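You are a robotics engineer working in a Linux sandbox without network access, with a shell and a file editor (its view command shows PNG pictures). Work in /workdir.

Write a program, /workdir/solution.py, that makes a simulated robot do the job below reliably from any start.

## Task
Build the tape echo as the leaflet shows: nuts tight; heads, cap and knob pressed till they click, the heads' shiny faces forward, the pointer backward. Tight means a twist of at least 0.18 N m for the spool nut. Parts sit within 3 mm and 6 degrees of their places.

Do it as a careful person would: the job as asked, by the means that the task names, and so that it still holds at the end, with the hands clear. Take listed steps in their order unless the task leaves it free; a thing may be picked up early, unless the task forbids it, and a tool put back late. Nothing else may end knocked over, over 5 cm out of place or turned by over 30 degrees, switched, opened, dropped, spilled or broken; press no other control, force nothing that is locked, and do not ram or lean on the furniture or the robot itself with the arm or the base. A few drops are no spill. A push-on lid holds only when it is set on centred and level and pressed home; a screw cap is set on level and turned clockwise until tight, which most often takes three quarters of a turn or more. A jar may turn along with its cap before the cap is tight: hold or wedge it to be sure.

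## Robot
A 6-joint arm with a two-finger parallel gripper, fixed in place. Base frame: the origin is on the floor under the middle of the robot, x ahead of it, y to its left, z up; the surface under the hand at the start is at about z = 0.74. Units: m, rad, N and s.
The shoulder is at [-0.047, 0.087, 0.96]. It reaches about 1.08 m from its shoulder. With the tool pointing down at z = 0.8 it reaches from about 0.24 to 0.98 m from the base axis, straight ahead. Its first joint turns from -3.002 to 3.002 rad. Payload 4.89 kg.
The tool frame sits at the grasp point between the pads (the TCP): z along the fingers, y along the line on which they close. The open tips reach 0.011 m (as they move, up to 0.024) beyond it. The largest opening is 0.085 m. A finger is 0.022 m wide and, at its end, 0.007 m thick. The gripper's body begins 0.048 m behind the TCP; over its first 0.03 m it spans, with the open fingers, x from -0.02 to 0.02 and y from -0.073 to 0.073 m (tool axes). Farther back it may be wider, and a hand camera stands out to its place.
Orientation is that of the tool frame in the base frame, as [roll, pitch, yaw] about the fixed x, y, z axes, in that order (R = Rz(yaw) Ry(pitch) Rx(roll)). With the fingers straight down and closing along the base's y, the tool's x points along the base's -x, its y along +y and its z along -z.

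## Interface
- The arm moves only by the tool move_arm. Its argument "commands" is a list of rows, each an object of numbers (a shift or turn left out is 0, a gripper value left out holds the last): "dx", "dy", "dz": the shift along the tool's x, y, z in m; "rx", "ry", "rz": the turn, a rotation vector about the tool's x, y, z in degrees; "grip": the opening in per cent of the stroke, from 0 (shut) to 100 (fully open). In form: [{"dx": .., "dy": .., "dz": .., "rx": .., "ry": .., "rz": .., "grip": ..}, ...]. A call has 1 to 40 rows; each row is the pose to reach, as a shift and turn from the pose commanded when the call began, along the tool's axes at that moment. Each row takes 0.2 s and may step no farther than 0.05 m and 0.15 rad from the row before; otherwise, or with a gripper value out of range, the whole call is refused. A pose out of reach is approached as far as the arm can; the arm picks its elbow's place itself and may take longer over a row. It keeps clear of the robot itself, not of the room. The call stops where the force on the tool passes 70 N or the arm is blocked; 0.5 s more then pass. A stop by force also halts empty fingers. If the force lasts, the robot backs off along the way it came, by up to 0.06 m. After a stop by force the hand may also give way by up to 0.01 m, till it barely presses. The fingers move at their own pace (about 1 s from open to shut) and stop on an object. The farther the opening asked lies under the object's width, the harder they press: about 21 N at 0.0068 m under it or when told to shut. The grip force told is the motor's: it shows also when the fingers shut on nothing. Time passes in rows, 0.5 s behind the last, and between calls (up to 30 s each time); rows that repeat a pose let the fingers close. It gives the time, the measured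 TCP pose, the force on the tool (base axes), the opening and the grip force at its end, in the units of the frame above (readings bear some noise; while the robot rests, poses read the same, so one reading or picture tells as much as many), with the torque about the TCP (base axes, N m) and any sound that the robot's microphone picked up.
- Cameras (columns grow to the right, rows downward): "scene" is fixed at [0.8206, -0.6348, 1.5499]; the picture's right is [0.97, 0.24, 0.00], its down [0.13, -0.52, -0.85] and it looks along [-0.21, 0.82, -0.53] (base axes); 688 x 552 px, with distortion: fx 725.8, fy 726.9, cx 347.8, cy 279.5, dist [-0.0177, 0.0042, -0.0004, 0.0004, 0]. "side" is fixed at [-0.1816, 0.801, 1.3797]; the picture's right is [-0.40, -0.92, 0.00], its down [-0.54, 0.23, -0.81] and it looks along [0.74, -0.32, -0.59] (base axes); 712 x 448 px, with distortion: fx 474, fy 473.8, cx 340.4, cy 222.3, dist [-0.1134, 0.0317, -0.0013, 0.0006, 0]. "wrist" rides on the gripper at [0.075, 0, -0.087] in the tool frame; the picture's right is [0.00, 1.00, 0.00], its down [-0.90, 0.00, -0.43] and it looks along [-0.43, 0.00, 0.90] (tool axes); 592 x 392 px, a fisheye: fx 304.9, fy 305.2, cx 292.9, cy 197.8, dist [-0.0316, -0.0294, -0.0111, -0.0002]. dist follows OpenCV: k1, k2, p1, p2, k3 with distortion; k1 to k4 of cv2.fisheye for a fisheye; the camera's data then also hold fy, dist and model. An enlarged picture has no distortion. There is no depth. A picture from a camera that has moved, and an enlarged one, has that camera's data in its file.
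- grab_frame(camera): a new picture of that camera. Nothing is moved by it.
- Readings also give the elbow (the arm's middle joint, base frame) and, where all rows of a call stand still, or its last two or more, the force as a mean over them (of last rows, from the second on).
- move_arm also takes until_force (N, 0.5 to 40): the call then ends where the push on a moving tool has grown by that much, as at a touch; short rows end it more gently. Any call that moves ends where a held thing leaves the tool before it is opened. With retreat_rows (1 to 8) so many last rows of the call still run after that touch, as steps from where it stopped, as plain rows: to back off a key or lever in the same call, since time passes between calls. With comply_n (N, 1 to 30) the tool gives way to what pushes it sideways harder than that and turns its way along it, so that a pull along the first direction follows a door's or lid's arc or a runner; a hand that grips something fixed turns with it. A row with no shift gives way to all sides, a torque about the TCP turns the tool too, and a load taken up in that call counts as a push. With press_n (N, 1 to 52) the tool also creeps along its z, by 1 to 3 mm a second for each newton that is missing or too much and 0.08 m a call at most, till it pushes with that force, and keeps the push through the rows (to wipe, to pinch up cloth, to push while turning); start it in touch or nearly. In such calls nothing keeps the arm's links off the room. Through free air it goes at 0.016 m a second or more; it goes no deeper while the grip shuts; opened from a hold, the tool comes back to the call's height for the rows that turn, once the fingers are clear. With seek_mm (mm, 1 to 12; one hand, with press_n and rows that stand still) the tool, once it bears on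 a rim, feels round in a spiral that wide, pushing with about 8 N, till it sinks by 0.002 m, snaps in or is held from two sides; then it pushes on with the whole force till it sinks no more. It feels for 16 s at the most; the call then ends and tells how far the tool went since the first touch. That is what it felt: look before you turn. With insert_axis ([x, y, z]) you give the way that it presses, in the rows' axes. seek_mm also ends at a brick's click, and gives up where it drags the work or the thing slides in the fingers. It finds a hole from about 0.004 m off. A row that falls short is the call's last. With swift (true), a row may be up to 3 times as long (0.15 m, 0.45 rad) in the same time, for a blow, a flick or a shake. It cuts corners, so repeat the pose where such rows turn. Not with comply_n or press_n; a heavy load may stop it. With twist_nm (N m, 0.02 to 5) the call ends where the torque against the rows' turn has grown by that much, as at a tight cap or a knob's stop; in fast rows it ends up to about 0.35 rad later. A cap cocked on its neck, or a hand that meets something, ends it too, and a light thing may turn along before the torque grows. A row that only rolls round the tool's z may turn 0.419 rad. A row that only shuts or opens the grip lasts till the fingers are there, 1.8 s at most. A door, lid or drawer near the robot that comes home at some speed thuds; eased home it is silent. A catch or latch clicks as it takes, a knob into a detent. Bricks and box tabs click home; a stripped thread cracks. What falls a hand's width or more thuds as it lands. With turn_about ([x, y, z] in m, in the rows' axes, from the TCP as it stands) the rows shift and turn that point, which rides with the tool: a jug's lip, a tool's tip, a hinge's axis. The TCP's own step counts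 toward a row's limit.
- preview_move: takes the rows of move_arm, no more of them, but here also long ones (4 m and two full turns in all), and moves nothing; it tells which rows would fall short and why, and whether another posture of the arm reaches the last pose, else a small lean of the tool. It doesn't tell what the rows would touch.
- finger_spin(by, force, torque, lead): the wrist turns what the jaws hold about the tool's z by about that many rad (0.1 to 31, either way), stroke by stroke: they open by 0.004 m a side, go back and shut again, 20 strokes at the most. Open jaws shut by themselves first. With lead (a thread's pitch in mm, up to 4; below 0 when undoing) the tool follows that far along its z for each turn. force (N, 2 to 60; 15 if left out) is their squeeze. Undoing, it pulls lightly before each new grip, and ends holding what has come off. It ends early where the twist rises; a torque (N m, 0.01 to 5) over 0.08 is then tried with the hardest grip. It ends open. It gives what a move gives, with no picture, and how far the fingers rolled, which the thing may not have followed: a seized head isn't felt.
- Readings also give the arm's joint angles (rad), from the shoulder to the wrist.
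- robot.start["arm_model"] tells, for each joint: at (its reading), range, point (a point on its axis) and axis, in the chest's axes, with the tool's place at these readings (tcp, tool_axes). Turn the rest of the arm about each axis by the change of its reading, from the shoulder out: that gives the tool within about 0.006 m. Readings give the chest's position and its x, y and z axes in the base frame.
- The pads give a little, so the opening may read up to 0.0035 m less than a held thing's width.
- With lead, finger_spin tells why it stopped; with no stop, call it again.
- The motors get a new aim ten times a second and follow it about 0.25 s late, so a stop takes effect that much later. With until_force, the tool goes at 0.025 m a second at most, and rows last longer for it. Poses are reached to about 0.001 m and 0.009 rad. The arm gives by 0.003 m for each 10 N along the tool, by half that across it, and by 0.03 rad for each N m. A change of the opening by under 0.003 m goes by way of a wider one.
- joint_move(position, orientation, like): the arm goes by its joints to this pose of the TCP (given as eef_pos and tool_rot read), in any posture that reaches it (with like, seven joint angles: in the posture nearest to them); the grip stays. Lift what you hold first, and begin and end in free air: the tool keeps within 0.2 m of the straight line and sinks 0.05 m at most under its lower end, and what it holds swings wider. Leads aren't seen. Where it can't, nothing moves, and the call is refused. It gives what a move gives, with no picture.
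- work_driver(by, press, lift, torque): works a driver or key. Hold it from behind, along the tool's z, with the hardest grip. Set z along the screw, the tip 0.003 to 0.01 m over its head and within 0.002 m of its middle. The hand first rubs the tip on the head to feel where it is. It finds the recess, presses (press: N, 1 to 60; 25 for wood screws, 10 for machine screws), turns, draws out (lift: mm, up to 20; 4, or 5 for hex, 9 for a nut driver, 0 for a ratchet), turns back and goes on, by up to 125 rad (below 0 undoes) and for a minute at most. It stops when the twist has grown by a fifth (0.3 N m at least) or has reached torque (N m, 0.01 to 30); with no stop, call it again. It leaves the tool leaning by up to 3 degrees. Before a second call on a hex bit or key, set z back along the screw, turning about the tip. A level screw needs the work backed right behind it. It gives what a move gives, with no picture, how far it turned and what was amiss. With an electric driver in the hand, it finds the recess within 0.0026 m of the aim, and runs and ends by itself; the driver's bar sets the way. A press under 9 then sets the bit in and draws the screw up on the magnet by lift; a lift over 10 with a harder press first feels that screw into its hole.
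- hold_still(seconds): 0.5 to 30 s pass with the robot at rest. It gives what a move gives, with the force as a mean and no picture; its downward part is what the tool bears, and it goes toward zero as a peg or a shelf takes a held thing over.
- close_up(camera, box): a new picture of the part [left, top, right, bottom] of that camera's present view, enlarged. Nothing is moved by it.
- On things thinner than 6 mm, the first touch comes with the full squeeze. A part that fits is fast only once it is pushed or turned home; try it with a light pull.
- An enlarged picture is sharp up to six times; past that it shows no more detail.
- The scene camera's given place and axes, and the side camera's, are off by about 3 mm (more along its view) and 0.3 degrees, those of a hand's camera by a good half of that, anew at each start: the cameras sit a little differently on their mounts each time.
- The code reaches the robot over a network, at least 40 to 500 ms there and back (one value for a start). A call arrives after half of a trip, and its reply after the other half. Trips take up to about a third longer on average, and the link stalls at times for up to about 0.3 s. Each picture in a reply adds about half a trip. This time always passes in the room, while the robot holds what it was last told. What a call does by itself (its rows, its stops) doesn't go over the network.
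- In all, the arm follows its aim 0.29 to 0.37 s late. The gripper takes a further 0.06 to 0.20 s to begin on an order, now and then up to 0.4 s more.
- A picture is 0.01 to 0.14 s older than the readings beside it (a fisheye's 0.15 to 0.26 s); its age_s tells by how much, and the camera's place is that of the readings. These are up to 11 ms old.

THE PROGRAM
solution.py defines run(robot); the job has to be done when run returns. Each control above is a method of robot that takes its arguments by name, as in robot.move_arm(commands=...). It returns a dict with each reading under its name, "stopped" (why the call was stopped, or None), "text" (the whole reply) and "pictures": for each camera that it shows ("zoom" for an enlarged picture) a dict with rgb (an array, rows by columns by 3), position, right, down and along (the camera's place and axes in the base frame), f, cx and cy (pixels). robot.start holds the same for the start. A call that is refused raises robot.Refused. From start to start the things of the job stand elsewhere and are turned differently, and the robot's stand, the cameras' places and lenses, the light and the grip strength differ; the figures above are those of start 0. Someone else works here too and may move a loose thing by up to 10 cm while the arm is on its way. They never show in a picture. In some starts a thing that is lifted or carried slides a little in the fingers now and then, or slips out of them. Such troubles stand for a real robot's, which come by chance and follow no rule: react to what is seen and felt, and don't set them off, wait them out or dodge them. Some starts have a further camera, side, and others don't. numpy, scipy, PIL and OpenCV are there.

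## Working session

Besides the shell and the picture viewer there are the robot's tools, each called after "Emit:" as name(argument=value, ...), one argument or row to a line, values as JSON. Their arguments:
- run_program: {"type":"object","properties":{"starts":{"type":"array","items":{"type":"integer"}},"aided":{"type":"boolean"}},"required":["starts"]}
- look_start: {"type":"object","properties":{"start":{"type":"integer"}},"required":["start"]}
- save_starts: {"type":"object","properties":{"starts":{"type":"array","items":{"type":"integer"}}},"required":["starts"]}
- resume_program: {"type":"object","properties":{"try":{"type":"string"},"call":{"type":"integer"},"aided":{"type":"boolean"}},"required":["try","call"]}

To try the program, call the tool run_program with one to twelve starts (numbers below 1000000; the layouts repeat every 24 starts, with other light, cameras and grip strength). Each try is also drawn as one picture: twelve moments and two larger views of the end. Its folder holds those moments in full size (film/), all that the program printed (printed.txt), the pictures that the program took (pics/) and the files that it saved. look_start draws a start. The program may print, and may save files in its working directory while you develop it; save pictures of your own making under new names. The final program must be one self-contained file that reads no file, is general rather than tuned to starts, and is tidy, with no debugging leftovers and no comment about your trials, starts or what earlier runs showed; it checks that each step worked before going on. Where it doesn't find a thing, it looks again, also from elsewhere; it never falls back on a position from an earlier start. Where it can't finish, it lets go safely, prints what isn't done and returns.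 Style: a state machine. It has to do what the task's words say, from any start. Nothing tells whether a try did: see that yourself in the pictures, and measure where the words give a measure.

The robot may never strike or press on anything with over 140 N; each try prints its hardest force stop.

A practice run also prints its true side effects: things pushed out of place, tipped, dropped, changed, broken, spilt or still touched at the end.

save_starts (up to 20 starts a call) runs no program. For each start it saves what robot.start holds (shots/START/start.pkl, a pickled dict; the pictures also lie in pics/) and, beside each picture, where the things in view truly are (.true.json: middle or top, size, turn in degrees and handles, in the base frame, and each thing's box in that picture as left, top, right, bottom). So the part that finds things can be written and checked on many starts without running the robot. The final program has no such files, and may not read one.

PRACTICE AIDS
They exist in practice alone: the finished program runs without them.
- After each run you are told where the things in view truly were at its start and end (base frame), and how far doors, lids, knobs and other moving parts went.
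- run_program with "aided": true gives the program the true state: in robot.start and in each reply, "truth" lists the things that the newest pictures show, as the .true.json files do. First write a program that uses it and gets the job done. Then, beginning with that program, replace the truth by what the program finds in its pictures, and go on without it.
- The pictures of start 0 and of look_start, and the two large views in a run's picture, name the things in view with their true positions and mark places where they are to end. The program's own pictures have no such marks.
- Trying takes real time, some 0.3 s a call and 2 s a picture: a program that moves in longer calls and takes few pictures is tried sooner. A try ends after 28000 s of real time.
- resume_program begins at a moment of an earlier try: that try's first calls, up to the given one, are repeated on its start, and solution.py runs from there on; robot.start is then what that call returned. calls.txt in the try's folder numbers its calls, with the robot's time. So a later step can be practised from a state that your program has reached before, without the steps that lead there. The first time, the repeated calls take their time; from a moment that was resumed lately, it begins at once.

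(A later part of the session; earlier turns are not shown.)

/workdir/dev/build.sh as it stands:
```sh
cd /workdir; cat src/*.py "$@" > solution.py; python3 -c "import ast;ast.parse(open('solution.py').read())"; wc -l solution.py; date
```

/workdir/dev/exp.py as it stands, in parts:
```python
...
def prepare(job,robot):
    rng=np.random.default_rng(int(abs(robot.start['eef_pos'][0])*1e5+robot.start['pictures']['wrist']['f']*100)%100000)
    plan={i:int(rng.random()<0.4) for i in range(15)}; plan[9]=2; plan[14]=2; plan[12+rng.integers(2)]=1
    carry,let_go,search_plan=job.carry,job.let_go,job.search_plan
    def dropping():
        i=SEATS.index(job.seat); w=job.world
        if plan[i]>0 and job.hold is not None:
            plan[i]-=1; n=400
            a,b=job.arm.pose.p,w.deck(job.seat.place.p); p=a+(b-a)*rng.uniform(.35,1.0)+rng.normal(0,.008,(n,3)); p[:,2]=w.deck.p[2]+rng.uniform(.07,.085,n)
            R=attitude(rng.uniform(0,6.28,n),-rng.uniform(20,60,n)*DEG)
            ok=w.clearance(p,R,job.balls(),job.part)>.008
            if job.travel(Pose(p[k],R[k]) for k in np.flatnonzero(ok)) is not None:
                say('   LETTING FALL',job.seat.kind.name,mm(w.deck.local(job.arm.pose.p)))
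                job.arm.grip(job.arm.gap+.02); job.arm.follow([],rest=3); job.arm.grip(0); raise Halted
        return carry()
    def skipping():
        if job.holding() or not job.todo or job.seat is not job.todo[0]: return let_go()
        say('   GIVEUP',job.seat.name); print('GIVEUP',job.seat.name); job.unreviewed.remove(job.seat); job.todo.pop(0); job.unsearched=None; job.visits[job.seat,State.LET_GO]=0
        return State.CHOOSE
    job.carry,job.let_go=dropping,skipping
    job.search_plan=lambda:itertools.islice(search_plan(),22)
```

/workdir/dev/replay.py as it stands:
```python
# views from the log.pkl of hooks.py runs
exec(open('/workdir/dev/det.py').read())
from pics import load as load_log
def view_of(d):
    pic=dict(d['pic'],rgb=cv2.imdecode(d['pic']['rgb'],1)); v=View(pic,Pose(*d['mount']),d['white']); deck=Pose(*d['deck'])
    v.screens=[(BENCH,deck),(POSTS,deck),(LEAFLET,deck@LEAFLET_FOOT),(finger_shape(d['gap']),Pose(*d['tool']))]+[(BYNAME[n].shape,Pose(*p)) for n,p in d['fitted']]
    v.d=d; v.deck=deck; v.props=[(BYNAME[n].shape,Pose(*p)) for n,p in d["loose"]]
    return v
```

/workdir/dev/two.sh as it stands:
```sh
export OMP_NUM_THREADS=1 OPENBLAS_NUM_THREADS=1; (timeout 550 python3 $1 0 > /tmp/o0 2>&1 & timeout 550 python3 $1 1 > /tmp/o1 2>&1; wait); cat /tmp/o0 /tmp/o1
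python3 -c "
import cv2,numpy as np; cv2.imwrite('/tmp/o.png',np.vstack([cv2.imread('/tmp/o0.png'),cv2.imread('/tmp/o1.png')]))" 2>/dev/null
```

```bash
cd /workdir; sed -n 1,290p src/70_job.py
```

```text
# ---------------------------------------------------------------- the job

# Looks at the deck's marks from all sides: (x, y) in mm, radius, distance and side.
DECK_LOOKS = [((-40, -30), 0.11, 0.27, (-0.7, 0, 1)), ((-40, -55), 0.06, 0.17, (-0.4, -0.4, 1)),
              ((-18, -50), 0.10, 0.25, (0, -1, 1)), ((0, -55), 0.06, 0.17, (0.5, -0.2, 1)),
              ((20, -30), 0.13, 0.30, (0.5, 0.1, 1))]
ROUND_THE_DECK = [(210, -40), (220, 110), (390, 120), (390, -40), (340, -190), (170, -190), (0, -180),
                  (-170, -190), (-340, -190), (-370, -40), (-370, 120), (-220, 110), (-210, -40)]
ELSEWHERE = [(-60, 0), (60, 0), *((x, -300) for x in range(-510, 511, 170)),
             *((x, y) for x in (-520, 520) for y in (-140, 0, 140))]
# For each round of a search, the two sides from which a place is seen.
SEARCH_SIDES = [((0.35, -0.1, 1), (-0.35, -0.1, 1)), ((0, -0.8, 1), (0, 0.3, 1)), ((0.7, -0.5, 1), (-0.7, -0.5, 1))]
HOVER, PUSHED_HOME = 45 * MM, 2.5 * MM
NUT_WIDTH, THREAD_PITCH, THREAD_LENGTH = 26 * MM, 1.0 * MM, 7 * MM
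# In N m: a nut has come down; it is tight with a good margin; it is tight if the pads slip before that.
SNUG_TWIST, TIGHT_TWISTS = 0.12, (0.35, 0.26, 0.22, 0.2)

State = enum.Enum("State", "FIND_DECK SURVEY CHOOSE SEARCH INSPECT PICK SET_DOWN CARRY INSERT SCREW PUSH CHECK "
                           "REVIEW RECOVER LET_GO END")
# How often a state may come up for one part before the job is given up.
MOST_VISITS = dict.fromkeys(State, 25) | dict.fromkeys((State.CHOOSE, State.SEARCH, State.INSPECT), 150)


class Halted(Exception):
    """A move through free air was cut short, there is no way for it, or the part has left the hand."""


class Job:
    """The state machine. Each state is the method of its name and returns the next state."""

    def __init__(self, robot):
        self.robot, self.arm, self.world = robot, Arm(robot), None
        self.mount, self.white = Pose(), np.zeros(3)
        self.todo, self.unreviewed, self.fitted = list(SEATS), list(SEATS), {}
        self.visits = collections.Counter()
        self.seat = self.part = self.grasp = self.hold = self.seated = self.last_seen = self.unsearched = None
        self.failed, self.rejected, self.strays = [], [], []
        self.fast = self.felt = False

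    def run(self):
        state = State.FIND_DECK
        while state is not State.END:
            self.visits[self.seat, state] += 1
            if self.visits[self.seat, state] > MOST_VISITS[state]:
                state = State.LET_GO
            try:
                state = getattr(self, state.name.lower())()
            except (Halted, ValueError, self.robot.Refused):
                state = State.END if state is State.LET_GO else State.RECOVER
        for seat in self.todo:
            print("Not done:", seat.name)

    # ------------------------------------------------------------ moving and looking

    def balls(self, opening=FULL_OPENING):
        """The hand and what it holds."""
        balls = hand_balls(min(self.arm.gap, opening))
        if self.hold is None:
            return balls
        points = self.hold(self.part.kind.shape.points[::4])
        return np.vstack([balls, np.c_[points, np.zeros(len(points))]])

    def travel(self, goals, opening=None):
        """Goes to the first of the tool poses to which a way leads; gives its number, or None."""
        carried = None if self.hold is None else self.part
        for number, goal in enumerate(itertools.islice(goals, 10)):
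            way = self.world.route(self.arm.aim, goal, self.balls(opening or FULL_OPENING), carried)
            if way:
                self.insist(self.arm.follow(way, opening, rest=3))
                return number
        return None

    def withdraw(self, distance=STANDOFF, **options):
        """Takes the hand straight up or back along its fingers, whichever leaves more room."""
        aim, carried = self.arm.aim, None if self.hold is None else self.part
        ways = [unit(share * UP - (1 - share) * aim.R[:, 2]) for share in (1, 0.5, 0)]
        steps = np.linspace(0.1, 1, 10)[:, None] * distance
        rooms = [self.world.clearance(aim.p + steps * way, np.tile(aim.R, (len(steps), 1, 1)), self.balls(), carried)
                 for way in ways]
        best = np.argmax([min(room.min(), 3 * MM) + 0.01 * np.minimum(room, 3 * MM).mean() for room in rooms])
        self.insist(self.arm.move(aim.moved(distance * ways[best]), 0.01, **options))

    def picture(self, point, radius, subject=None):
        """A view from where the camera is; all that is known to stand in its way is left out, but the subject."""
        view = View(self.arm.close_up(point, radius), self.mount, self.white)
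        view.screens = [*self.world.fixtures()[:3], (finger_shape(self.arm.gap), self.arm.pose),
                        *((part.kind.shape, part.pose) for part in self.world.fitted if part is not subject)]
        view.props = [(part.kind.shape, part.pose) for part in self.world.loose]
        return view

    def look(self, point, radius, distance, side, subject=None):
        """A list with the view of a point from a side (in the deck's frame); empty if the arm can't get there."""
        world = self.world
        goals = world.viewpoints(point, distance, world.deck.R @ side, self.arm.joints(), hand_balls(FULL_OPENING))
        return [] if self.travel(goals, FULL_OPENING) is None else [self.picture(point, radius, subject)]

    def far_views(self):
        """Yields whole pictures of the fixed cameras, then of the hand's camera as it turns on the spot."""
        def whole(camera):
            height, width = self.robot.start["pictures"][camera]["rgb"].shape[:2]
            return View(self.robot.close_up(camera=camera, box=[0, 0, width - 1, height - 1])["pictures"]["zoom"])

        yield from map(whole, [camera for camera in self.robot.start["pictures"] if camera != "wrist"])
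        kinematics = self.arm.kinematics
        for R in attitude(np.arange(0, 360, 45) * DEG, 30 * DEG):
            if kinematics.allows(kinematics.solve(self.arm.aim.p, R)):
                self.arm.follow(kinematics.sweep(self.arm.aim, Pose(self.arm.aim.p, R)), rest=3)
                yield whole("wrist")

    def search_plan(self):
        """Yields places and sides to see them from: where the part was last seen, the whole bench, and all anew."""
        points = np.array([self.last_seen] + [self.world.at(*place, 0) for place in ROUND_THE_DECK + ELSEWHERE])
        points[:, 2] = floor_under(self.world.deck, points)
        for sides in SEARCH_SIDES:
            yield from ((points[i], sides) for i in np.argsort(norm((points - points[0])[:, :2])))
            self.rejected = []

    def missing(self, kind):
        """Tells whether fewer loose parts of a kind are known than are still needed."""
        return sum(part.kind is kind for part in self.world.loose) < sum(seat.kind is kind for seat in self.todo)

    def known(self):
        """The parts whose places are known, and what has twice been mistaken for one."""
        decoys = [part for part in self.rejected if sum(map(part.overlaps, self.rejected)) > 1]
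        return self.world.loose + self.world.fitted + decoys

    def take_stock(self, views):
        """Adds the parts in the views that aren't known to lie there to the loose ones."""
        for part in find_parts([seat.kind for seat in self.todo], views, self.world.deck, self.known()):
            if self.missing(part.kind) or part.score > 0.5:
                self.world.loose.append(part)

    def measure_hold(self):
        """Brings the hold up to date with a picture and tells whether it is about what it was."""
        kind, tool, old = self.part.kind, self.arm.pose, self.hold
        view = self.picture(tool(old(kind.shape.middle)), kind.shape.radius + 14 * MM)
        seen = in_hand(kind, tool, old, view)
        if seen.score > 0.2:
            self.hold = tool.inverse() @ seen.pose
        return norm(self.hold.p - old.p) < 3 * MM and kind.slant(self.hold.R, old.R) < 4 * DEG

    def holding(self):
        return self.hold is not None and self.arm.gap > min(9 * MM, self.grasp.width / 2)

    def insist(self, condition=True):
        """Halts unless the condition holds and the part, if one was taken, is still in the hand."""
        if not condition or (self.hold is not None and not self.holding()):
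            raise Halted

    def release(self, gap):
        self.arm.relax()
        self.part.pose, self.part.lie, self.hold = self.arm.pose @ self.hold, Lie.FLAT, None
        self.arm.grip(self.grasp.width + 2 * gap)

    def forget(self, place):
        """Drops the part in hand from the list of loose ones; it was last seen at a place."""
        self.world.loose = [part for part in self.world.loose if part is not self.part]
        self.last_seen = place

    def pass_over(self):
        """Leaves the part that can't be taken, to look for another of its kind."""
        self.forget(self.part.middle())
        self.rejected += [self.part] * 2
        return State.CHOOSE

    def make_room(self):
        """Turns to a loose part that lies close to the one that the hand can't get at."""
        part = self.part
        near = [other for other in self.world.loose
                if other is not part and part.covers(other.pose(other.kind.hull), 60 * MM)]
        if not near or part.kind is not self.seat.kind:
            return self.pass_over()
        self.part = min(near, key=lambda other: norm(other.middle() - part.middle()))
        return State.INSPECT

    def rise(self):
        """The height of the held part over its seat."""
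        middle = self.part.kind.shape.middle
        return (self.arm.pose(self.hold(middle)) - self.seated(middle))[2]

    def over_seat(self, height, gap):
        """Upright tool poses on the seat's axis with the finger tips at a height over it, the roomiest first."""
        world = self.world
        R = world.deck.R @ attitude(np.arange(0, 360, 10) * DEG, 0.0)
        p = np.tile(world.deck(self.seat.place.p) + (height + tip_depth(gap)) * UP, (len(R), 1))
        room = world.clearance(p, R, hand_balls(gap, 2 * MM))
        effort = np.abs(world.kinematics.solve(p, R) - self.arm.joints()).max(-1)
        return [Pose(p[i], R[i]) for i in np.argsort(0.1 * effort - 100 * np.minimum(room, 6 * MM)) if room[i] > -0.5]

    # ------------------------------------------------------------ the states

    def find_deck(self):
        """Finds the deck, and from its marks the true place and the colours of the hand's camera."""
        deck = next(filter(None, map(find_deck, self.far_views())), None)
        if deck is None:
            return State.LET_GO
        world = self.world = World(self.arm.kinematics, deck)
        views = self.look(world.at(-10, -10, 0), 0.16, 0.36, (0, -0.3, 1))
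        world.deck = next(filter(None, map(find_deck, views)), deck)
        for place, radius, distance, side in DECK_LOOKS:
            views += self.look(world.at(*place, 0), radius, distance, side)
        if len(views) < 3:
            return State.FIND_DECK
        for view in views:
            view.screens = view.screens[3:]
        reaches = np.array([5, 4, 3, 2, 1.2, 0.8, 0.6, 0.5]) * MM
        world.deck, mount = calibrate(DECK_MARKS, world.deck, self.mount, views, reaches)
        if support(DECK_MARKS, world.deck, views, 0.8 * MM)[0] < 0.3:
            return State.FIND_DECK
        plate = np.array([world.at(x, y, 0) for x in range(-120, 121, 8) for y in range(-80, 81, 8)])
        self.white = np.median(np.vstack([view.colours(plate)[view.shows(plate)] for view in views]), 0)
        self.mount, self.last_seen = mount, world.deck.p
        return State.SURVEY

    def survey(self):
        """Looks all round the deck for the parts."""
        points = [self.world.at(*place, BOARD_Z) for place in ROUND_THE_DECK]
        self.take_stock([view for point in points for view in self.look(point, 0.135, 0.36, UP)])
        return State.CHOOSE

    def choose(self):
        """Takes up the leaflet's next step."""
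        if not self.todo:
            return State.REVIEW
        if self.seat is not self.todo[0]:
            self.seat, self.failed, self.rejected = self.todo[0], [], []
        if self.missing(self.seat.kind):
            return State.SEARCH
        self.part = max((part for part in self.world.loose if part.kind is self.seat.kind), key=lambda part: part.score)
        return State.INSPECT

    def search(self):
        """Goes on with the search for a missing part, or begins one."""
        world, kind = self.world, self.seat.kind
        self.unsearched = self.unsearched or self.search_plan()
        while not self.strays:
            point, sides = next(self.unsearched, (None, None))
            if point is None:
                return State.LET_GO
            views = [view for side in sides for view in self.look(point, 0.135, 0.34, side)]
            known = self.known()
            self.take_stock(views)
            self.strays = [part for part in world.loose if part.kind is kind and part not in known]
            world.loose = [part for part in world.loose if part not in self.strays]
            if len(views) > 1:
                self.strays += find_strays(kind, views, world.deck, point, self.known() + self.strays)
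        self.part = self.strays.pop(0)
        world.loose.append(self.part)
        return State.INSPECT

    def inspect(self):
        """Looks closely whether the part is what it seemed, from more sides as long as it isn't clear how it lies."""
        part, kind, deck = self.part, self.part.kind, self.world.deck
        first = heading(deck.local(self.world.kinematics.base) - deck.local(part.pose.p))
        views, found, best = [], [part], None
        for angle, slope in ((0, 0.55), (2.1, 0.9), (-2.1, 0.9)):
            side = (slope * np.cos(first + angle), slope * np.sin(first + angle), 1)
            views = self.look(part.middle(), kind.shape.radius + 22 * MM, 0.19, side) + views
            if not views:
                continue
            found = [fresh for old in found[:2] for fresh in refit(kind, old.pose, views, deck, old.lie)]
            found += recognise([kind], views, (best or part).middle(), deck, 0.8, anyhow=True)
            found.sort(key=lambda other: -other.weight)
            best = next(iter(found), None)
            if best is None or best.score < 0.15:
                break
            rival = max([0] + [other.weight for other in found if kind.angle(other.pose.R, best.pose.R) > 20 * DEG
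                               or norm(other.middle() - best.middle()) > 6 * MM])
            plain = best.score > 0.6 and kind.slant(best.pose.R, np.eye(3)) < 3 * DEG and kind is not COVER
            if best.score > 0.5 and best.weight > 1.08 * rival and (plain or len(views) > 1):
                break
        kinds = [other for other in dict.fromkeys(seat.kind for seat in self.todo) if other is not kind]
        lost = best is None or best.score < BELIEVED or any(
            other.weight > best.weight and other.overlaps(best)
            for other in recognise(kinds, views, best.middle(), deck, best.score))
        if lost:
            self.forget(part.middle())
            self.rejected.append(part)
        else:
            part.pose, part.lie = best.pose, best.lie
        self.take_stock([self.picture(part.middle(), 0.1)])
        return State.CHOOSE if lost else State.PICK

    def pick(self):
        """Comes to the part, makes sure that it is still there, and takes it."""
        arm, world, part, kind = self.arm, self.world, self.part, self.part.kind
        seat = self.seat if kind is self.seat.kind else None
        choices = (itertools.islice(grasps(world, part, seat, arm.joints(), self.failed, askew), 12)
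```

```bash
cd /workdir; sed -n 290,520p src/70_job.py; cat dev/hooks.py
```

```text
        choices = (itertools.islice(grasps(world, part, seat, arm.joints(), self.failed, askew), 12)
                   for askew in (len(self.failed) % 6 > 2, len(self.failed) % 6 < 3))
        for grasp in itertools.chain.from_iterable(choices):
            if self.travel([backed(grasp.tool)], grasp.opening) is not None:
                break
        else:
            return self.make_room()
        view = self.picture(part.middle(), kind.shape.radius + 18 * MM)
        fresh = refit(kind, part.pose, [view], world.deck, Lie.FLAT)
        if view.shows(part.pose(kind.hull[::20])).mean() > 0.5 and not (fresh and fresh[0].score > 0.2):
            return State.INSPECT
        shift = (fresh[0].middle() - part.middle()) * (1, 1, 0) if fresh else np.zeros(3)
        part.pose, goal = part.pose.moved(shift), grasp.tool.moved(shift)
        if norm(shift) > 2.5 * MM:
            return State.PICK
        arm.settle(backed(goal), 0.9 * MM)
        if arm.follow(straight(arm.aim, backed(goal, 12 * MM), 5 * MM) + straight(backed(goal, 12 * MM), goal, 3 * MM),
                      until_force=7):
            arm.settle(goal, 1.2 * MM)
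        arm.relax()
        miss = goal.local(arm.pose.p)
        if norm(miss) < 3.5 * MM:
            arm.grip(0)
            if grasp.narrowest < arm.gap < grasp.opening - 2.5 * MM:
                self.grasp, self.hold = grasp, grasp.hold.moved(-miss * (1, 0, 1))
                self.unsearched, self.strays, self.failed, self.felt = None, [], [], False
                self.withdraw()
                return State.CARRY if grasp.direct else State.SET_DOWN
            arm.grip(grasp.opening)
        self.failed.append(grasp)
        arm.move(backed(goal), 0.01)
        return State.INSPECT if len(self.failed) % 6 else self.pass_over()

    def set_down(self):
        """Sets the held part down on a free spot: upright, or else where the hand can go on turning it."""
        arm, world, part = self.arm, self.world, self.part
        places = resting_places(world, part, self.hold, self.grasp.width, arm.joints())
        if places and part.kind.slant(places[0].R @ self.hold.R, np.eye(3)) > 60 * DEG:
            handy = (place for place in places[:150:5]
                     if any(grasps(world, Part(part.kind, place @ self.hold), None, arm.joints(), [], False)))
            places = [*itertools.islice(handy, 1), *places]
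        number = self.travel(place.moved(25 * MM * UP) for place in places)
        self.insist(number is not None)
        if not self.measure_hold() and self.visits[self.seat, State.SET_DOWN] % 2:
            return State.SET_DOWN
        place = places[number]
        hull = place(self.hold(part.kind.hull))
        place = place.moved((floor_under(world.deck, hull) - hull[:, 2]).max() * UP)
        arm.move(place.moved(-3 * MM * UP), 2 * MM, until_force=5)
        self.insist()
        if arm.pose.p[2] > place.p[2] + 7 * MM:
            world.loose.append(Part(part.kind, place @ self.hold))
            self.withdraw()
            return State.SET_DOWN
        self.release(6 * MM)
        arm.move(backed(arm.aim), 0.01)
        return State.INSPECT if part.kind is self.seat.kind else State.CHOOSE

    def carry(self):
        """Brings the part over its post and sees how it lies in the fingers."""
        poses = seatings(self.world, self.seat, self.part, self.hold, self.grasp.width, self.arm.joints())
        lift = (HOVER - self.seat.place.p[2]) * UP
        steep = abs(self.hold.R[2, 2]) < np.cos(20 * DEG) or self.visits[self.seat, State.CARRY] % 4 == 0
        number = None if steep else self.travel((pose @ self.hold.inverse()).moved(lift) for pose in poses)
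        if number is None:
            return State.SET_DOWN
        self.seated = poses[number]
        return State.INSERT if self.measure_hold() else State.CARRY

    def insert(self):
        """Lowers the part over its post, feeling for the hole if it must, and presses it home."""
        arm, seat = self.arm, self.seat
        goal = self.seated @ self.hold.inverse()
        above = goal.moved((seat.entry + 4 * MM) * UP)
        arm.heard, smooth = "", True

        def is_down():
            return "snap" in arm.heard or self.rise() < (seat.entry - 3 * MM if seat.screws else 3 * MM)

        if arm.move(above, 5 * MM, until_force=7):
            arm.settle(above, np.array([0.5, 0.5, 1.5]) * MM)
        for _ in range(3):
            arm.move(goal.moved(-3 * MM * UP), 2 * MM, until_force=8)
            self.insist()
            if is_down():
                break
            smooth = False
            arm.press(10, seek_mm=4, insert_axis=(-UP @ arm.aim.R).tolist())
            goal = Pose((*arm.pose.p[:2], goal.p[2]), goal.R)
        if not smooth:
            arm.follow([], rest=2)
            self.measure_hold()
        if not is_down():
            self.withdraw(seat.entry + 12 * MM - self.rise())
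            return State.CARRY
        for force in (14, 22):
            if seat.clicks and "snap" not in arm.heard:
                arm.press(force)
        self.fast = not (seat.clicks or seat.screws) or "snap" in arm.heard
        self.release(4 * MM)
        self.forget(self.part.middle())
        if seat.screws:
            return State.SCREW
        self.withdraw(opening=FULL_OPENING, rest=3)
        return State.CHECK

    def screw(self):
        """Runs the nut down stroke by stroke, and turns it slowly on until it resists as a tight one does."""
        arm, home = self.arm, self.world.deck(self.seat.place.p)
        rise = min(THREAD_LENGTH, (self.part.middle() - home - NUT.shape.middle)[2])
        lowest, wide = home + (4 * MM + tip_depth(NUT_WIDTH)) * UP, NUT_WIDTH + 8 * MM

        def take(wrist):
            arm.grip(wide)
            arm.roll(wrist - arm.joints()[5])
            arm.settle(Pose(lowest + max(rise, 0) * UP, arm.aim.R), np.array([0.8, 0.8, 1.5]) * MM)
            arm.grip(0)
            return abs(arm.gap - NUT_WIDTH) < 3.5 * MM

        def resists(twist):
            return take(-1.5) and not arm.roll(1.5, 0.04, twist_nm=float(max(twist - arm.torque[2], SNUG_TWIST)))

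        if norm(arm.aim.p - lowest) > 30 * MM:
            self.insist(self.travel(self.over_seat(45 * MM, wide), wide) is not None)
        arm.move(Pose(lowest + rise * UP, swing(arm.aim.R[:, 2], -UP) @ arm.aim.R), 3 * MM, until_force=7)
        self.fast = False
        for _ in range(12):
            if self.fast or not take(-2.9):
                break
            self.fast = not arm.roll(5.8, twist_nm=SNUG_TWIST) and any(map(resists, TIGHT_TWISTS))
            rise -= THREAD_PITCH * 5.8 / (2 * np.pi)
        arm.grip(wide)
        self.withdraw(opening=FULL_OPENING, rest=3)
        return State.CHECK

    def push(self):
        """Pushes the part down with the finger tips, astride its post, and feels whether it is down."""
        arm, seat = self.arm, self.seat
        gap = 0.0 if seat.clicks else min(2 * seat.kind.shape.bounds[1][1] - 6 * MM, 14 * MM)
        poses = self.over_seat(seat.kind.shape.bounds[1][2], gap)
        number = self.travel((pose.moved((seat.entry + 15 * MM) * UP) for pose in poses), gap + 1e-6)
        self.insist(number is not None)
        arm.move(poses[number].moved(-3 * MM * UP), 2 * MM, until_force=8)
        arm.press(35 if seat.clicks else 12)
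        self.fast = self.felt = abs(arm.pose.p[2] - poses[number].p[2]) < PUSHED_HOME
        self.withdraw(opening=FULL_OPENING, rest=3)
        return State.CHECK

    def check(self):
        """Looks whether the part sits in its place, from other sides too if it seems not to."""
        world, seat, kind = self.world, self.seat, self.seat.kind
        home = world.deck @ seat.place
        middle, radius = home(kind.shape.middle), kind.shape.radius + 20 * MM
        slack = seat.entry if self.felt else 2 * SEATED if seat.screws else SEATED
        views = [self.picture(middle, radius)]
        for side in ((0.5, -0.6, 1), (-0.5, -0.6, 1), None):
            seen = on_post(seat, world.deck, views)
            if sits(seen, home, slack) or side is None:
                break
            views += self.look(middle, radius, 0.19, side)
        if sits(seen, home, slack) and self.fast:
            self.fitted[seat] = Part(kind, home)
            self.todo.remove(seat)
            world.fitted = list(self.fitted.values())
            world.loose = [part for part in world.loose if any(part.kind is other.kind for other in self.todo)]
            return State.CHOOSE
        self.part, self.last_seen = seen, middle
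        if seen.score < SEEN:
            return State.CHOOSE
        remedy = State.SCREW if seat.screws else State.PUSH
        if sits(seen, home, seat.entry - 2 * MM) and self.visits[seat, remedy] < 3:
            return remedy
        world.loose.append(seen)
        return State.PICK

    def review(self):
        """Takes the hand clear of the deck and looks from there whether all that is in sight is still on it."""
        world = self.world
        self.look(world.at(0, 0, 10), 0.16, 0.32, (0, -0.3, 1))
        while self.unreviewed:
            seat = self.unreviewed.pop(0)
            part = self.fitted[seat]
            view = self.picture(part.middle(), seat.kind.shape.radius + 20 * MM, part)
            in_sight = view.shows(part.pose(seat.kind.hull)).mean() > 0.8
            if in_sight and on_post(seat, world.deck, [view]).score < SEEN:
                world.fitted.remove(self.fitted.pop(seat))
                self.seat, self.todo, self.fast, self.felt = seat, [seat], True, False
                return State.CHECK
        return State.END

    def recover(self):
        """Gets the hand free after a stop, and sees whether it has lost its part."""
        arm, world, seat = self.arm, self.world, self.seat
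        arm.follow([], rest=2)
        if self.last_seen is None:
            return State.FIND_DECK
        dropped = self.hold is not None and not self.holding()
        if dropped:
            self.forget(arm.pose(self.hold.p))
            self.hold, self.fast = None, not (seat.clicks or seat.screws)
            arm.grip(self.grasp.width + 4 * MM)
        if world.clearance(arm.aim.p[None], arm.aim.R[None], self.balls())[0] < 0.02:
            self.withdraw(0.03, until_force=15)
        if self.hold is not None:
            return State.CARRY if self.grasp.direct else State.SET_DOWN
        if seat is None:
            return State.SURVEY
        over_post = norm((self.last_seen - world.deck(seat.place.p))[:2]) < 30 * MM
        return State.CHECK if over_post and seat in self.todo else State.CHOOSE

    def let_go(self):
        """Gives up: stands down what the hand holds, and takes the hand away."""
        for _ in range(3):
            if self.holding():
                self.set_down()
        if self.world is not None:
            self.travel([self.world.raised(self.arm.aim, 0.2, 0.05)])
        return State.END


def run(robot):
    Job(robot).run()


# ======== practice-only logging
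import pickle, time, traceback
class Log:
    f=None; pk=None; job=None; truth={}; t0=time.time(); n=0; state=''; t=0
def say(*a):
    if Log.f is None: Log.f=open('log.txt','w')
    print(*a,file=Log.f,flush=True)
def keep(**d):
    if Log.pk is None: Log.pk=open('log.pkl','wb')
    pickle.dump(d,Log.pk); Log.pk.flush()
def PP(p): return None if p is None else (p.p,p.R)
def mm(v,n=1): return np.round(np.asarray(v)*1000,n).tolist()
def show(part):
    w=Log.job.world; m=part.middle(); s=part.lie.name[:4]+' %s sc %.2f w %.3f at %s tilt %.1f yaw %.1f'%(part.kind.name,part.score,part.weight,mm(w.deck.local(m)),part.pose.tilt()/DEG,heading(w.deck.R.T@part.pose.R[:,0])/DEG)
    T=[t for t in Log.truth if t['name']==part.kind.name]
    if T:
        t=min(T,key=lambda t:norm(m-t['centre'])); s+=' | err %s true tilt %s yaw %.0f'%(mm(m-t['centre']),t['tilt'],wrap(t['yaw']*DEG-heading(w.deck.R[:,0]))/DEG)
    return s
class Spy:
    def __init__(s,robot): s.r=robot; s.start=robot.start; s.Refused=robot.Refused
    def __getattr__(s,name):
        def call(**kw):
            try: r=getattr(s.r,name)(**kw)
            except s.Refused as e: say('    REFUSED',name,e); print('REFUSED',Log.state,str(e)[:200]); raise
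            if r.get('truth'): Log.truth=r['truth']
            if 'eef_pos' in r:
                Log.t=r['t']; w=Log.job.world; p=np.array(r['eef_pos']); o={k:(len(v) if k=='commands' else np.round(v,2).tolist()) for k,v in kw.items()}
                extra=[l[:110] for l in r['text'].split('\n') if not l.startswith(('joint','elbow','chest','truth','tool_rot','eef','ft_f','torque','finger_gap','gripper','t:','mean force'))]
                say('    %.1f'%r['t'],name[:5],*['%s=%s'%(k[:5],v) for k,v in o.items()],'->',mm(w.deck.local(p) if w else p),'F',r.get('mean force',r['ft_force']),'Tz',r['torque'][2],'gap %.1f'%(r['finger_gap']*1000),'g',r['gripper_force'],'q6 %.2f'%r['joint angles'][6],' | '.join(extra))
            elif 'zoom' in r['pictures']: Log.pic=r['pictures']['zoom']
            return r
        return call
def _wrap(owner,name,after):
    f=owner[name] if isinstance(owner,dict) else getattr(owner,name)
    def g(*a,**k):
        r=f(*a,**k); after(r,*a,**k); return r
    owner.__setitem__(name,g) if isinstance(owner,dict) else setattr(owner,name,g)
def _pic(view,job,point,radius,*a,**k):
    Log.n+=1; view.n=Log.n; w=job.world
    keep(what='pic',n=Log.n,state=Log.state,t=Log.t,pic=dict(Log.pic,rgb=cv2.imencode('.jpg',Log.pic['rgb'],[cv2.IMWRITE_JPEG_QUALITY,97])[1]),tool=PP(job.arm.pose),gap=job.arm.gap,mount=PP(job.mount),white=job.white,deck=PP(w.deck),point=point,truth=Log.truth,
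         hold=PP(job.hold),part=job.part and (job.part.kind.name,PP(job.part.pose)),seat=job.seat and SEATS.index(job.seat),loose=[(p.kind.name,PP(p.pose)) for p in w.loose],fitted=[(p.kind.name,PP(p.pose)) for p in w.fitted])
    say('    picture',Log.n)
def _res(tag,part):
    say('  ',tag,show(part)); keep(what='fit',n=Log.n,tag=tag,kind=part.kind.name,pose=PP(part.pose),score=part.score)
_wrap(Job,'picture',_pic)
_wrap(globals(),'find_parts',lambda r,*a,**k:[_res('found',p) for p in r])
_wrap(globals(),'on_post',lambda r,*a,**k:_res('on_post',r))
def _hand(r,kind,tool,hold,view):
    _res('in_hand',r); h=tool.inverse()@r.pose; say('     change',mm(h(kind.shape.middle)-hold(kind.shape.middle)),(turn_of(h.R@hold.R.T)/DEG).round(1).tolist())
_wrap(globals(),'in_hand',_hand)
_wrap(globals(),'find_strays',lambda r,*a,**k:[_res('stray',p) for p in r])
def _rec(r,kinds,*a,**k):
    if Log.state.startswith('INSPECT') and a[-1]==0.8: [_res('recognise',p) for p in r[:2]]
_wrap(globals(),'recognise',_rec)
_wrap(globals(),'refit',lambda r,*a:[_res('fresh',p) for p in r[:1] if Log.state.startswith('PICK')])
_wrap(globals(),'calibrate',lambda r,*a:say('   calibrated',r[0].p.round(4),heading(r[0].R[:,0])/DEG,mm(r[1].p),mm(turn_of(r[1].R)),[round(support(DECK_MARKS,r[0],[v],.8*MM)[0],2) for v in a[3]]))
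def _grasps(f):
    def g(world,part,*a,**k):
        for x in f(world,part,*a,**k):
            say('   grasp direct',x.direct,'askew',a[-1],'tool tilt %.0f'%(np.arccos(min(1,-x.tool.R[2,2]))/DEG),'tip',mm(x.hold.inverse()(UP*tip_depth(x.width))),'width',mm(x.width),'open',mm(x.opening),'goal',mm(world.deck.local(x.tool.p))); yield x
    return g
grasps=_grasps(grasps)
def run(robot):
    job=Log.job=Job(Spy(robot)); trace=[]
    for st in State:
        if st is not State.END:
            def wrapped(f=getattr(job,st.name.lower()),st=st):
                Log.state='%s %s'%(st.name,job.seat.kind.name if job.seat else ''); say(Log.state,'[real %.0f s, robot %.0f s]'%(time.time()-Log.t0,Log.t))
                if st is State.CHOOSE: trace.append('|')
                else: trace.append(st.name[:3].lower() if st.name in 'INSPECT PICK CARRY INSERT CHECK'.split() else st.name)
                return f()
            setattr(job,st.name.lower(),wrapped)
    if 'prepare' in globals(): prepare(job,robot)
    try: job.run()
    except Exception: print(traceback.format_exc()[-900:]); say(traceback.format_exc())
    print(' '.join(trace).replace('ins pic car ins che','.').replace(' | ',' ')[-700:],'real %.0f s'%(time.time()-Log.t0))
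```

```bash
cd /workdir; awk 'length>120{print FILENAME": "FNR}' src/*.py; sh dev/build.sh; NS="0 2 5 17" SLIP=0.01 SHOVE=0.005 T=1 sh dev/two.sh dev/mock.py 2>&1 | cut -c1-260 | tail -40
```

```text
1914 solution.py
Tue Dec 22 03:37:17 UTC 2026
   mock: moved guide roller [ 456. -205.  -51.] 90
   mock: slip guide roller [ 478. -159.  -51.] 90
   mock: moved guide roller [ 460. -114.  -51.] 90
   mock: slip guide roller [ 402. -135.  -51.] 90
   mock: moved guide roller [ 383. -237.  -51.] 90
   mock: moved spool nut [ 238. -167.  -49.] 90
   mock: slip guide roller [ 233. -202.  -51.] 90
   mock: slip guide roller [ 143. -258.  -51.] 90
   mock: slip guide roller [112. -12.  12.] 0
   mock: slip capstan sleeve [ 206. -184.  -54.] 90
   mock: slip pinch roller [334.  84. -35.] 90
   mock: slip pinch roller [349. -35. -35.] 90
   mock: moved roller cap [ -25. -189.  -53.] 90
   mock: moved roller cap [  23. -269.  -53.] 90
   mock: moved spool nut [ 277. -170.  -49.] 90
   mock: moved speed knob [398. 115. -53.] 0
   mock: moved speed knob [458. 163. -48.] 90
   mock: moved speed knob [412. 155. -48.] 90
2 seated 15 calls 472 rows 4153 pics 243 cpu 73  HITS [(('play head', 'PUSH'), np.float64(-2.1)), (('play head', 'PUSH'), np.float64(-2.1)), (('play head', 'PUSH'), np.float64(-2.1)), (('play head', 'PUSH'), np.float64(-2.1))]
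FIND_ SURVE | . | . | INSPE PICK CARRY RECOV CHECK PUSH CHECK | . | INSPE PICK CARRY RECOV | SEARC INSPE PICK SET_D . | INSPE PICK RECOV | SEARC INSPE | . | INSPE PICK SET_D RECOV | SEARC INSPE PICK INSPE | INSPE PICK SET_D RECOV | SEARC INSPE PICK INSPE | SEA
   mock: moved speed knob [196. -60. -36.] 90
   mock: moved empty spool [ 109. -216.  -55.] 0
   mock: moved record head [-440.  -14.  -53.] 90
   mock: slip record head [-450.   -7.  -51.] 0
   mock: slip head cover [-238.   21.  -33.] 90
   mock: slip guide roller [-36.  58.  11.] 90
   mock: slip guide roller [-241.   21.  -39.] 90
   mock: moved speed knob [292. -72. -36.] 90
   mock: slip pinch roller [226.  27. -42.] 0
   mock: moved pinch roller [242.  18. -35.] 90
   mock: slip pinch roller [233.  73. -35.] 90
   mock: slip full spool [-78.  45.  12.] 0
   mock: moved spool nut [-343.  -87.  -37.] 90
   mock: moved spool nut [-226.  -23.  -37.] 90
   mock: slip spool nut [32. 53. 13.] 90
   mock: moved spool nut [25. 22. 13.] 90
   mock: moved speed knob [ 335. -143.  -53.] 180
   mock: slip speed knob [ 0. 50. 13.] 0
17 seated 15 calls 453 rows 3850 pics 221 cpu 74  HITS [(('head cover', 'SET_DOWN'), np.float64(-7.2)), (('head cover', 'SET_DOWN'), np.float64(-4.2)), (('full spool', 'INSERT'), np.float64(-1.7)), (('full spool', 'INSERT'), np.float64(-1.7))]
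FIND_ SURVE | . | INSPE | INSPE PICK RECOV | SEARC . | . | INSPE PICK CARRY RECOV | SEARC INSPE PICK SET_D . | INSPE PICK CARRY RECOV | SEARC INSPE PICK SET_D RECOV | SEARC INSPE PICK SET_D . | . | . | . | INSPE PICK SET_D INSPE PICK RECOV | SEARC INSPE PICK I
```

```bash
cd /workdir; cat /tmp/t.py; cat dev/drop_test.py; cat dev/lib.py | head -60
```

```text
exec(open('/workdir/dev/replay.py').read())
L={d['n']:d for d in load_log('021_start1') if d['what']=='pic'}
ims=[]
for ns in ((162,163),(165,166),(167,168)):
    ds=[L[n] for n in ns]; views=[view_of(d) for d in ds]; d=ds[0]; deck=views[0].deck; kind=COVER
    print([x['state'] for x in ds],[t for t in d['truth'] if t['name']==kind.name])
    known=[Part(BYNAME[n],Pose(*p)) for n,p in d['loose']+d['fitted']]
    t0=time.time(); B=bumps(views,deck,d["point"],kind.shape.radius,known)
    print(ns,[(round(a,2),(deck.local(b)/MM).round().tolist()) for a,b in B[:5]])
    F=[]
    for a,b in B[:1]:
        for order in (views,views[::-1]):
            f=recognise([kind],order,b,deck,0.7,True); F+=f
            print([(p.lie.name,round(p.score,2),(deck.local(p.middle())/MM).round(1).tolist(),round(p.pose.tilt()/DEG)) for p in f[:4]],time.time()-t0)
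    F.sort(key=lambda p:-p.weight)
    for v in views: ims.append(cv2.resize(overlay(v,[(kind.shape,p.pose) for p in F[:1]],1.5),(480,480))[...,::-1])
cv2.imwrite('/tmp/p.png',np.vstack([np.hstack(ims[0::2]),np.hstack(ims[1::2])]))
# offline: first SEARCH views after each drop -> suspects of the sought kind
exec(open('/workdir/dev/replay.py').read())
import re
def cases(runs):
    for run in runs:
        L={d['n']:d for d in load_log(run) if d['what']=='pic'}; lines=open(f'/workdir/runs/{run}/log.txt').read().split('\n')
        for i,l in enumerate(lines):
            if 'LETTING FALL' not in l and 'left the tool' not in l: continue
            n0=max([int(x.split()[1]) for x in lines[:i] if x.startswith('    picture')]); 
            ns=[n for n in range(n0+1,n0+7) if n in L and L[n]['state'].startswith('SEARCH')][:2]
            if len(ns)==2: yield run,[L[n] for n in ns]
runs=os.environ.get('RUNS','021_start1 021_start19 021_start21 021_start15').split()
only=os.environ.get('ONLY','').split()
C=[c for c in cases(runs) if not only or '%s:%d'%(c[0][9:],c[1][0]['n']) in only]
for run,ds in C[int(sys.argv[1])::2]:
    views=[view_of(d) for d in ds]; d=ds[0]; deck=views[0].deck; kind=SEATS[d['seat']].kind
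    known=[Part(BYNAME[n],Pose(*p)) for n,p in d['loose']+d['fitted']]
    T=[t for x in ds for t in x['truth'] if t['name']==kind.name and not any(k.kind is kind and norm(k.middle()-t['centre'])<.006 for k in known)]
    t0=time.time(); F=find_strays(kind,views,deck,d["point"],known); B=bumps(views,deck,d["point"],kind.shape.radius,known)
    s='%s:%d %s truth %s %s | %.0fs'%(run[9:],d['n'],kind.name,(deck.local(T[0]['centre'])/MM).round().tolist() if T else None,T[0]['tilt'] if T else '',time.time()-t0)
    for p in F: s+=' | %s %.2f err %.0f tilt %.0f'%(p.lie.name[:4],p.score,norm(p.middle()-T[0]['centre'])/MM if T else -1,p.pose.tilt()/DEG)
    print(s,' B',['%.2f@%.0f'%(a,norm((b-T[0]['centre'])[:2])/MM) for a,b in B[:4]] if T else '',flush=True)
import glob,pickle,sys,time,json,os
def load(g,upto='99'):
    for f in sorted(glob.glob('/workdir/src/*.py')):
        if f.split('/')[-1][:2]<=upto: exec(compile(open(f).read(),f,'exec'),g)
    g['np'].set_printoptions(precision=4,suppress=True,linewidth=170)
```

```bash
cd /workdir; sed -i 's/plan\[9\]=2; plan\[14\]=2;/plan[3]=2; plan[9]=2; plan[14]=1;/; s/rng.random()<0.4/rng.random()<0.3/' dev/exp.py; grep -n "plan=" dev/exp.py; sh dev/build.sh dev/hooks.py dev/exp.py
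```

```text
6:    plan={i:int(rng.random()<0.3) for i in range(15)}; plan[3]=2; plan[9]=2; plan[14]=1; plan[12+rng.integers(2)]=1
7:    carry,let_go,search_plan=job.carry,job.let_go,job.search_plan
24:    job.search_plan=lambda:itertools.islice(search_plan(),22)
2016 solution.py
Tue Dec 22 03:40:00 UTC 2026
```

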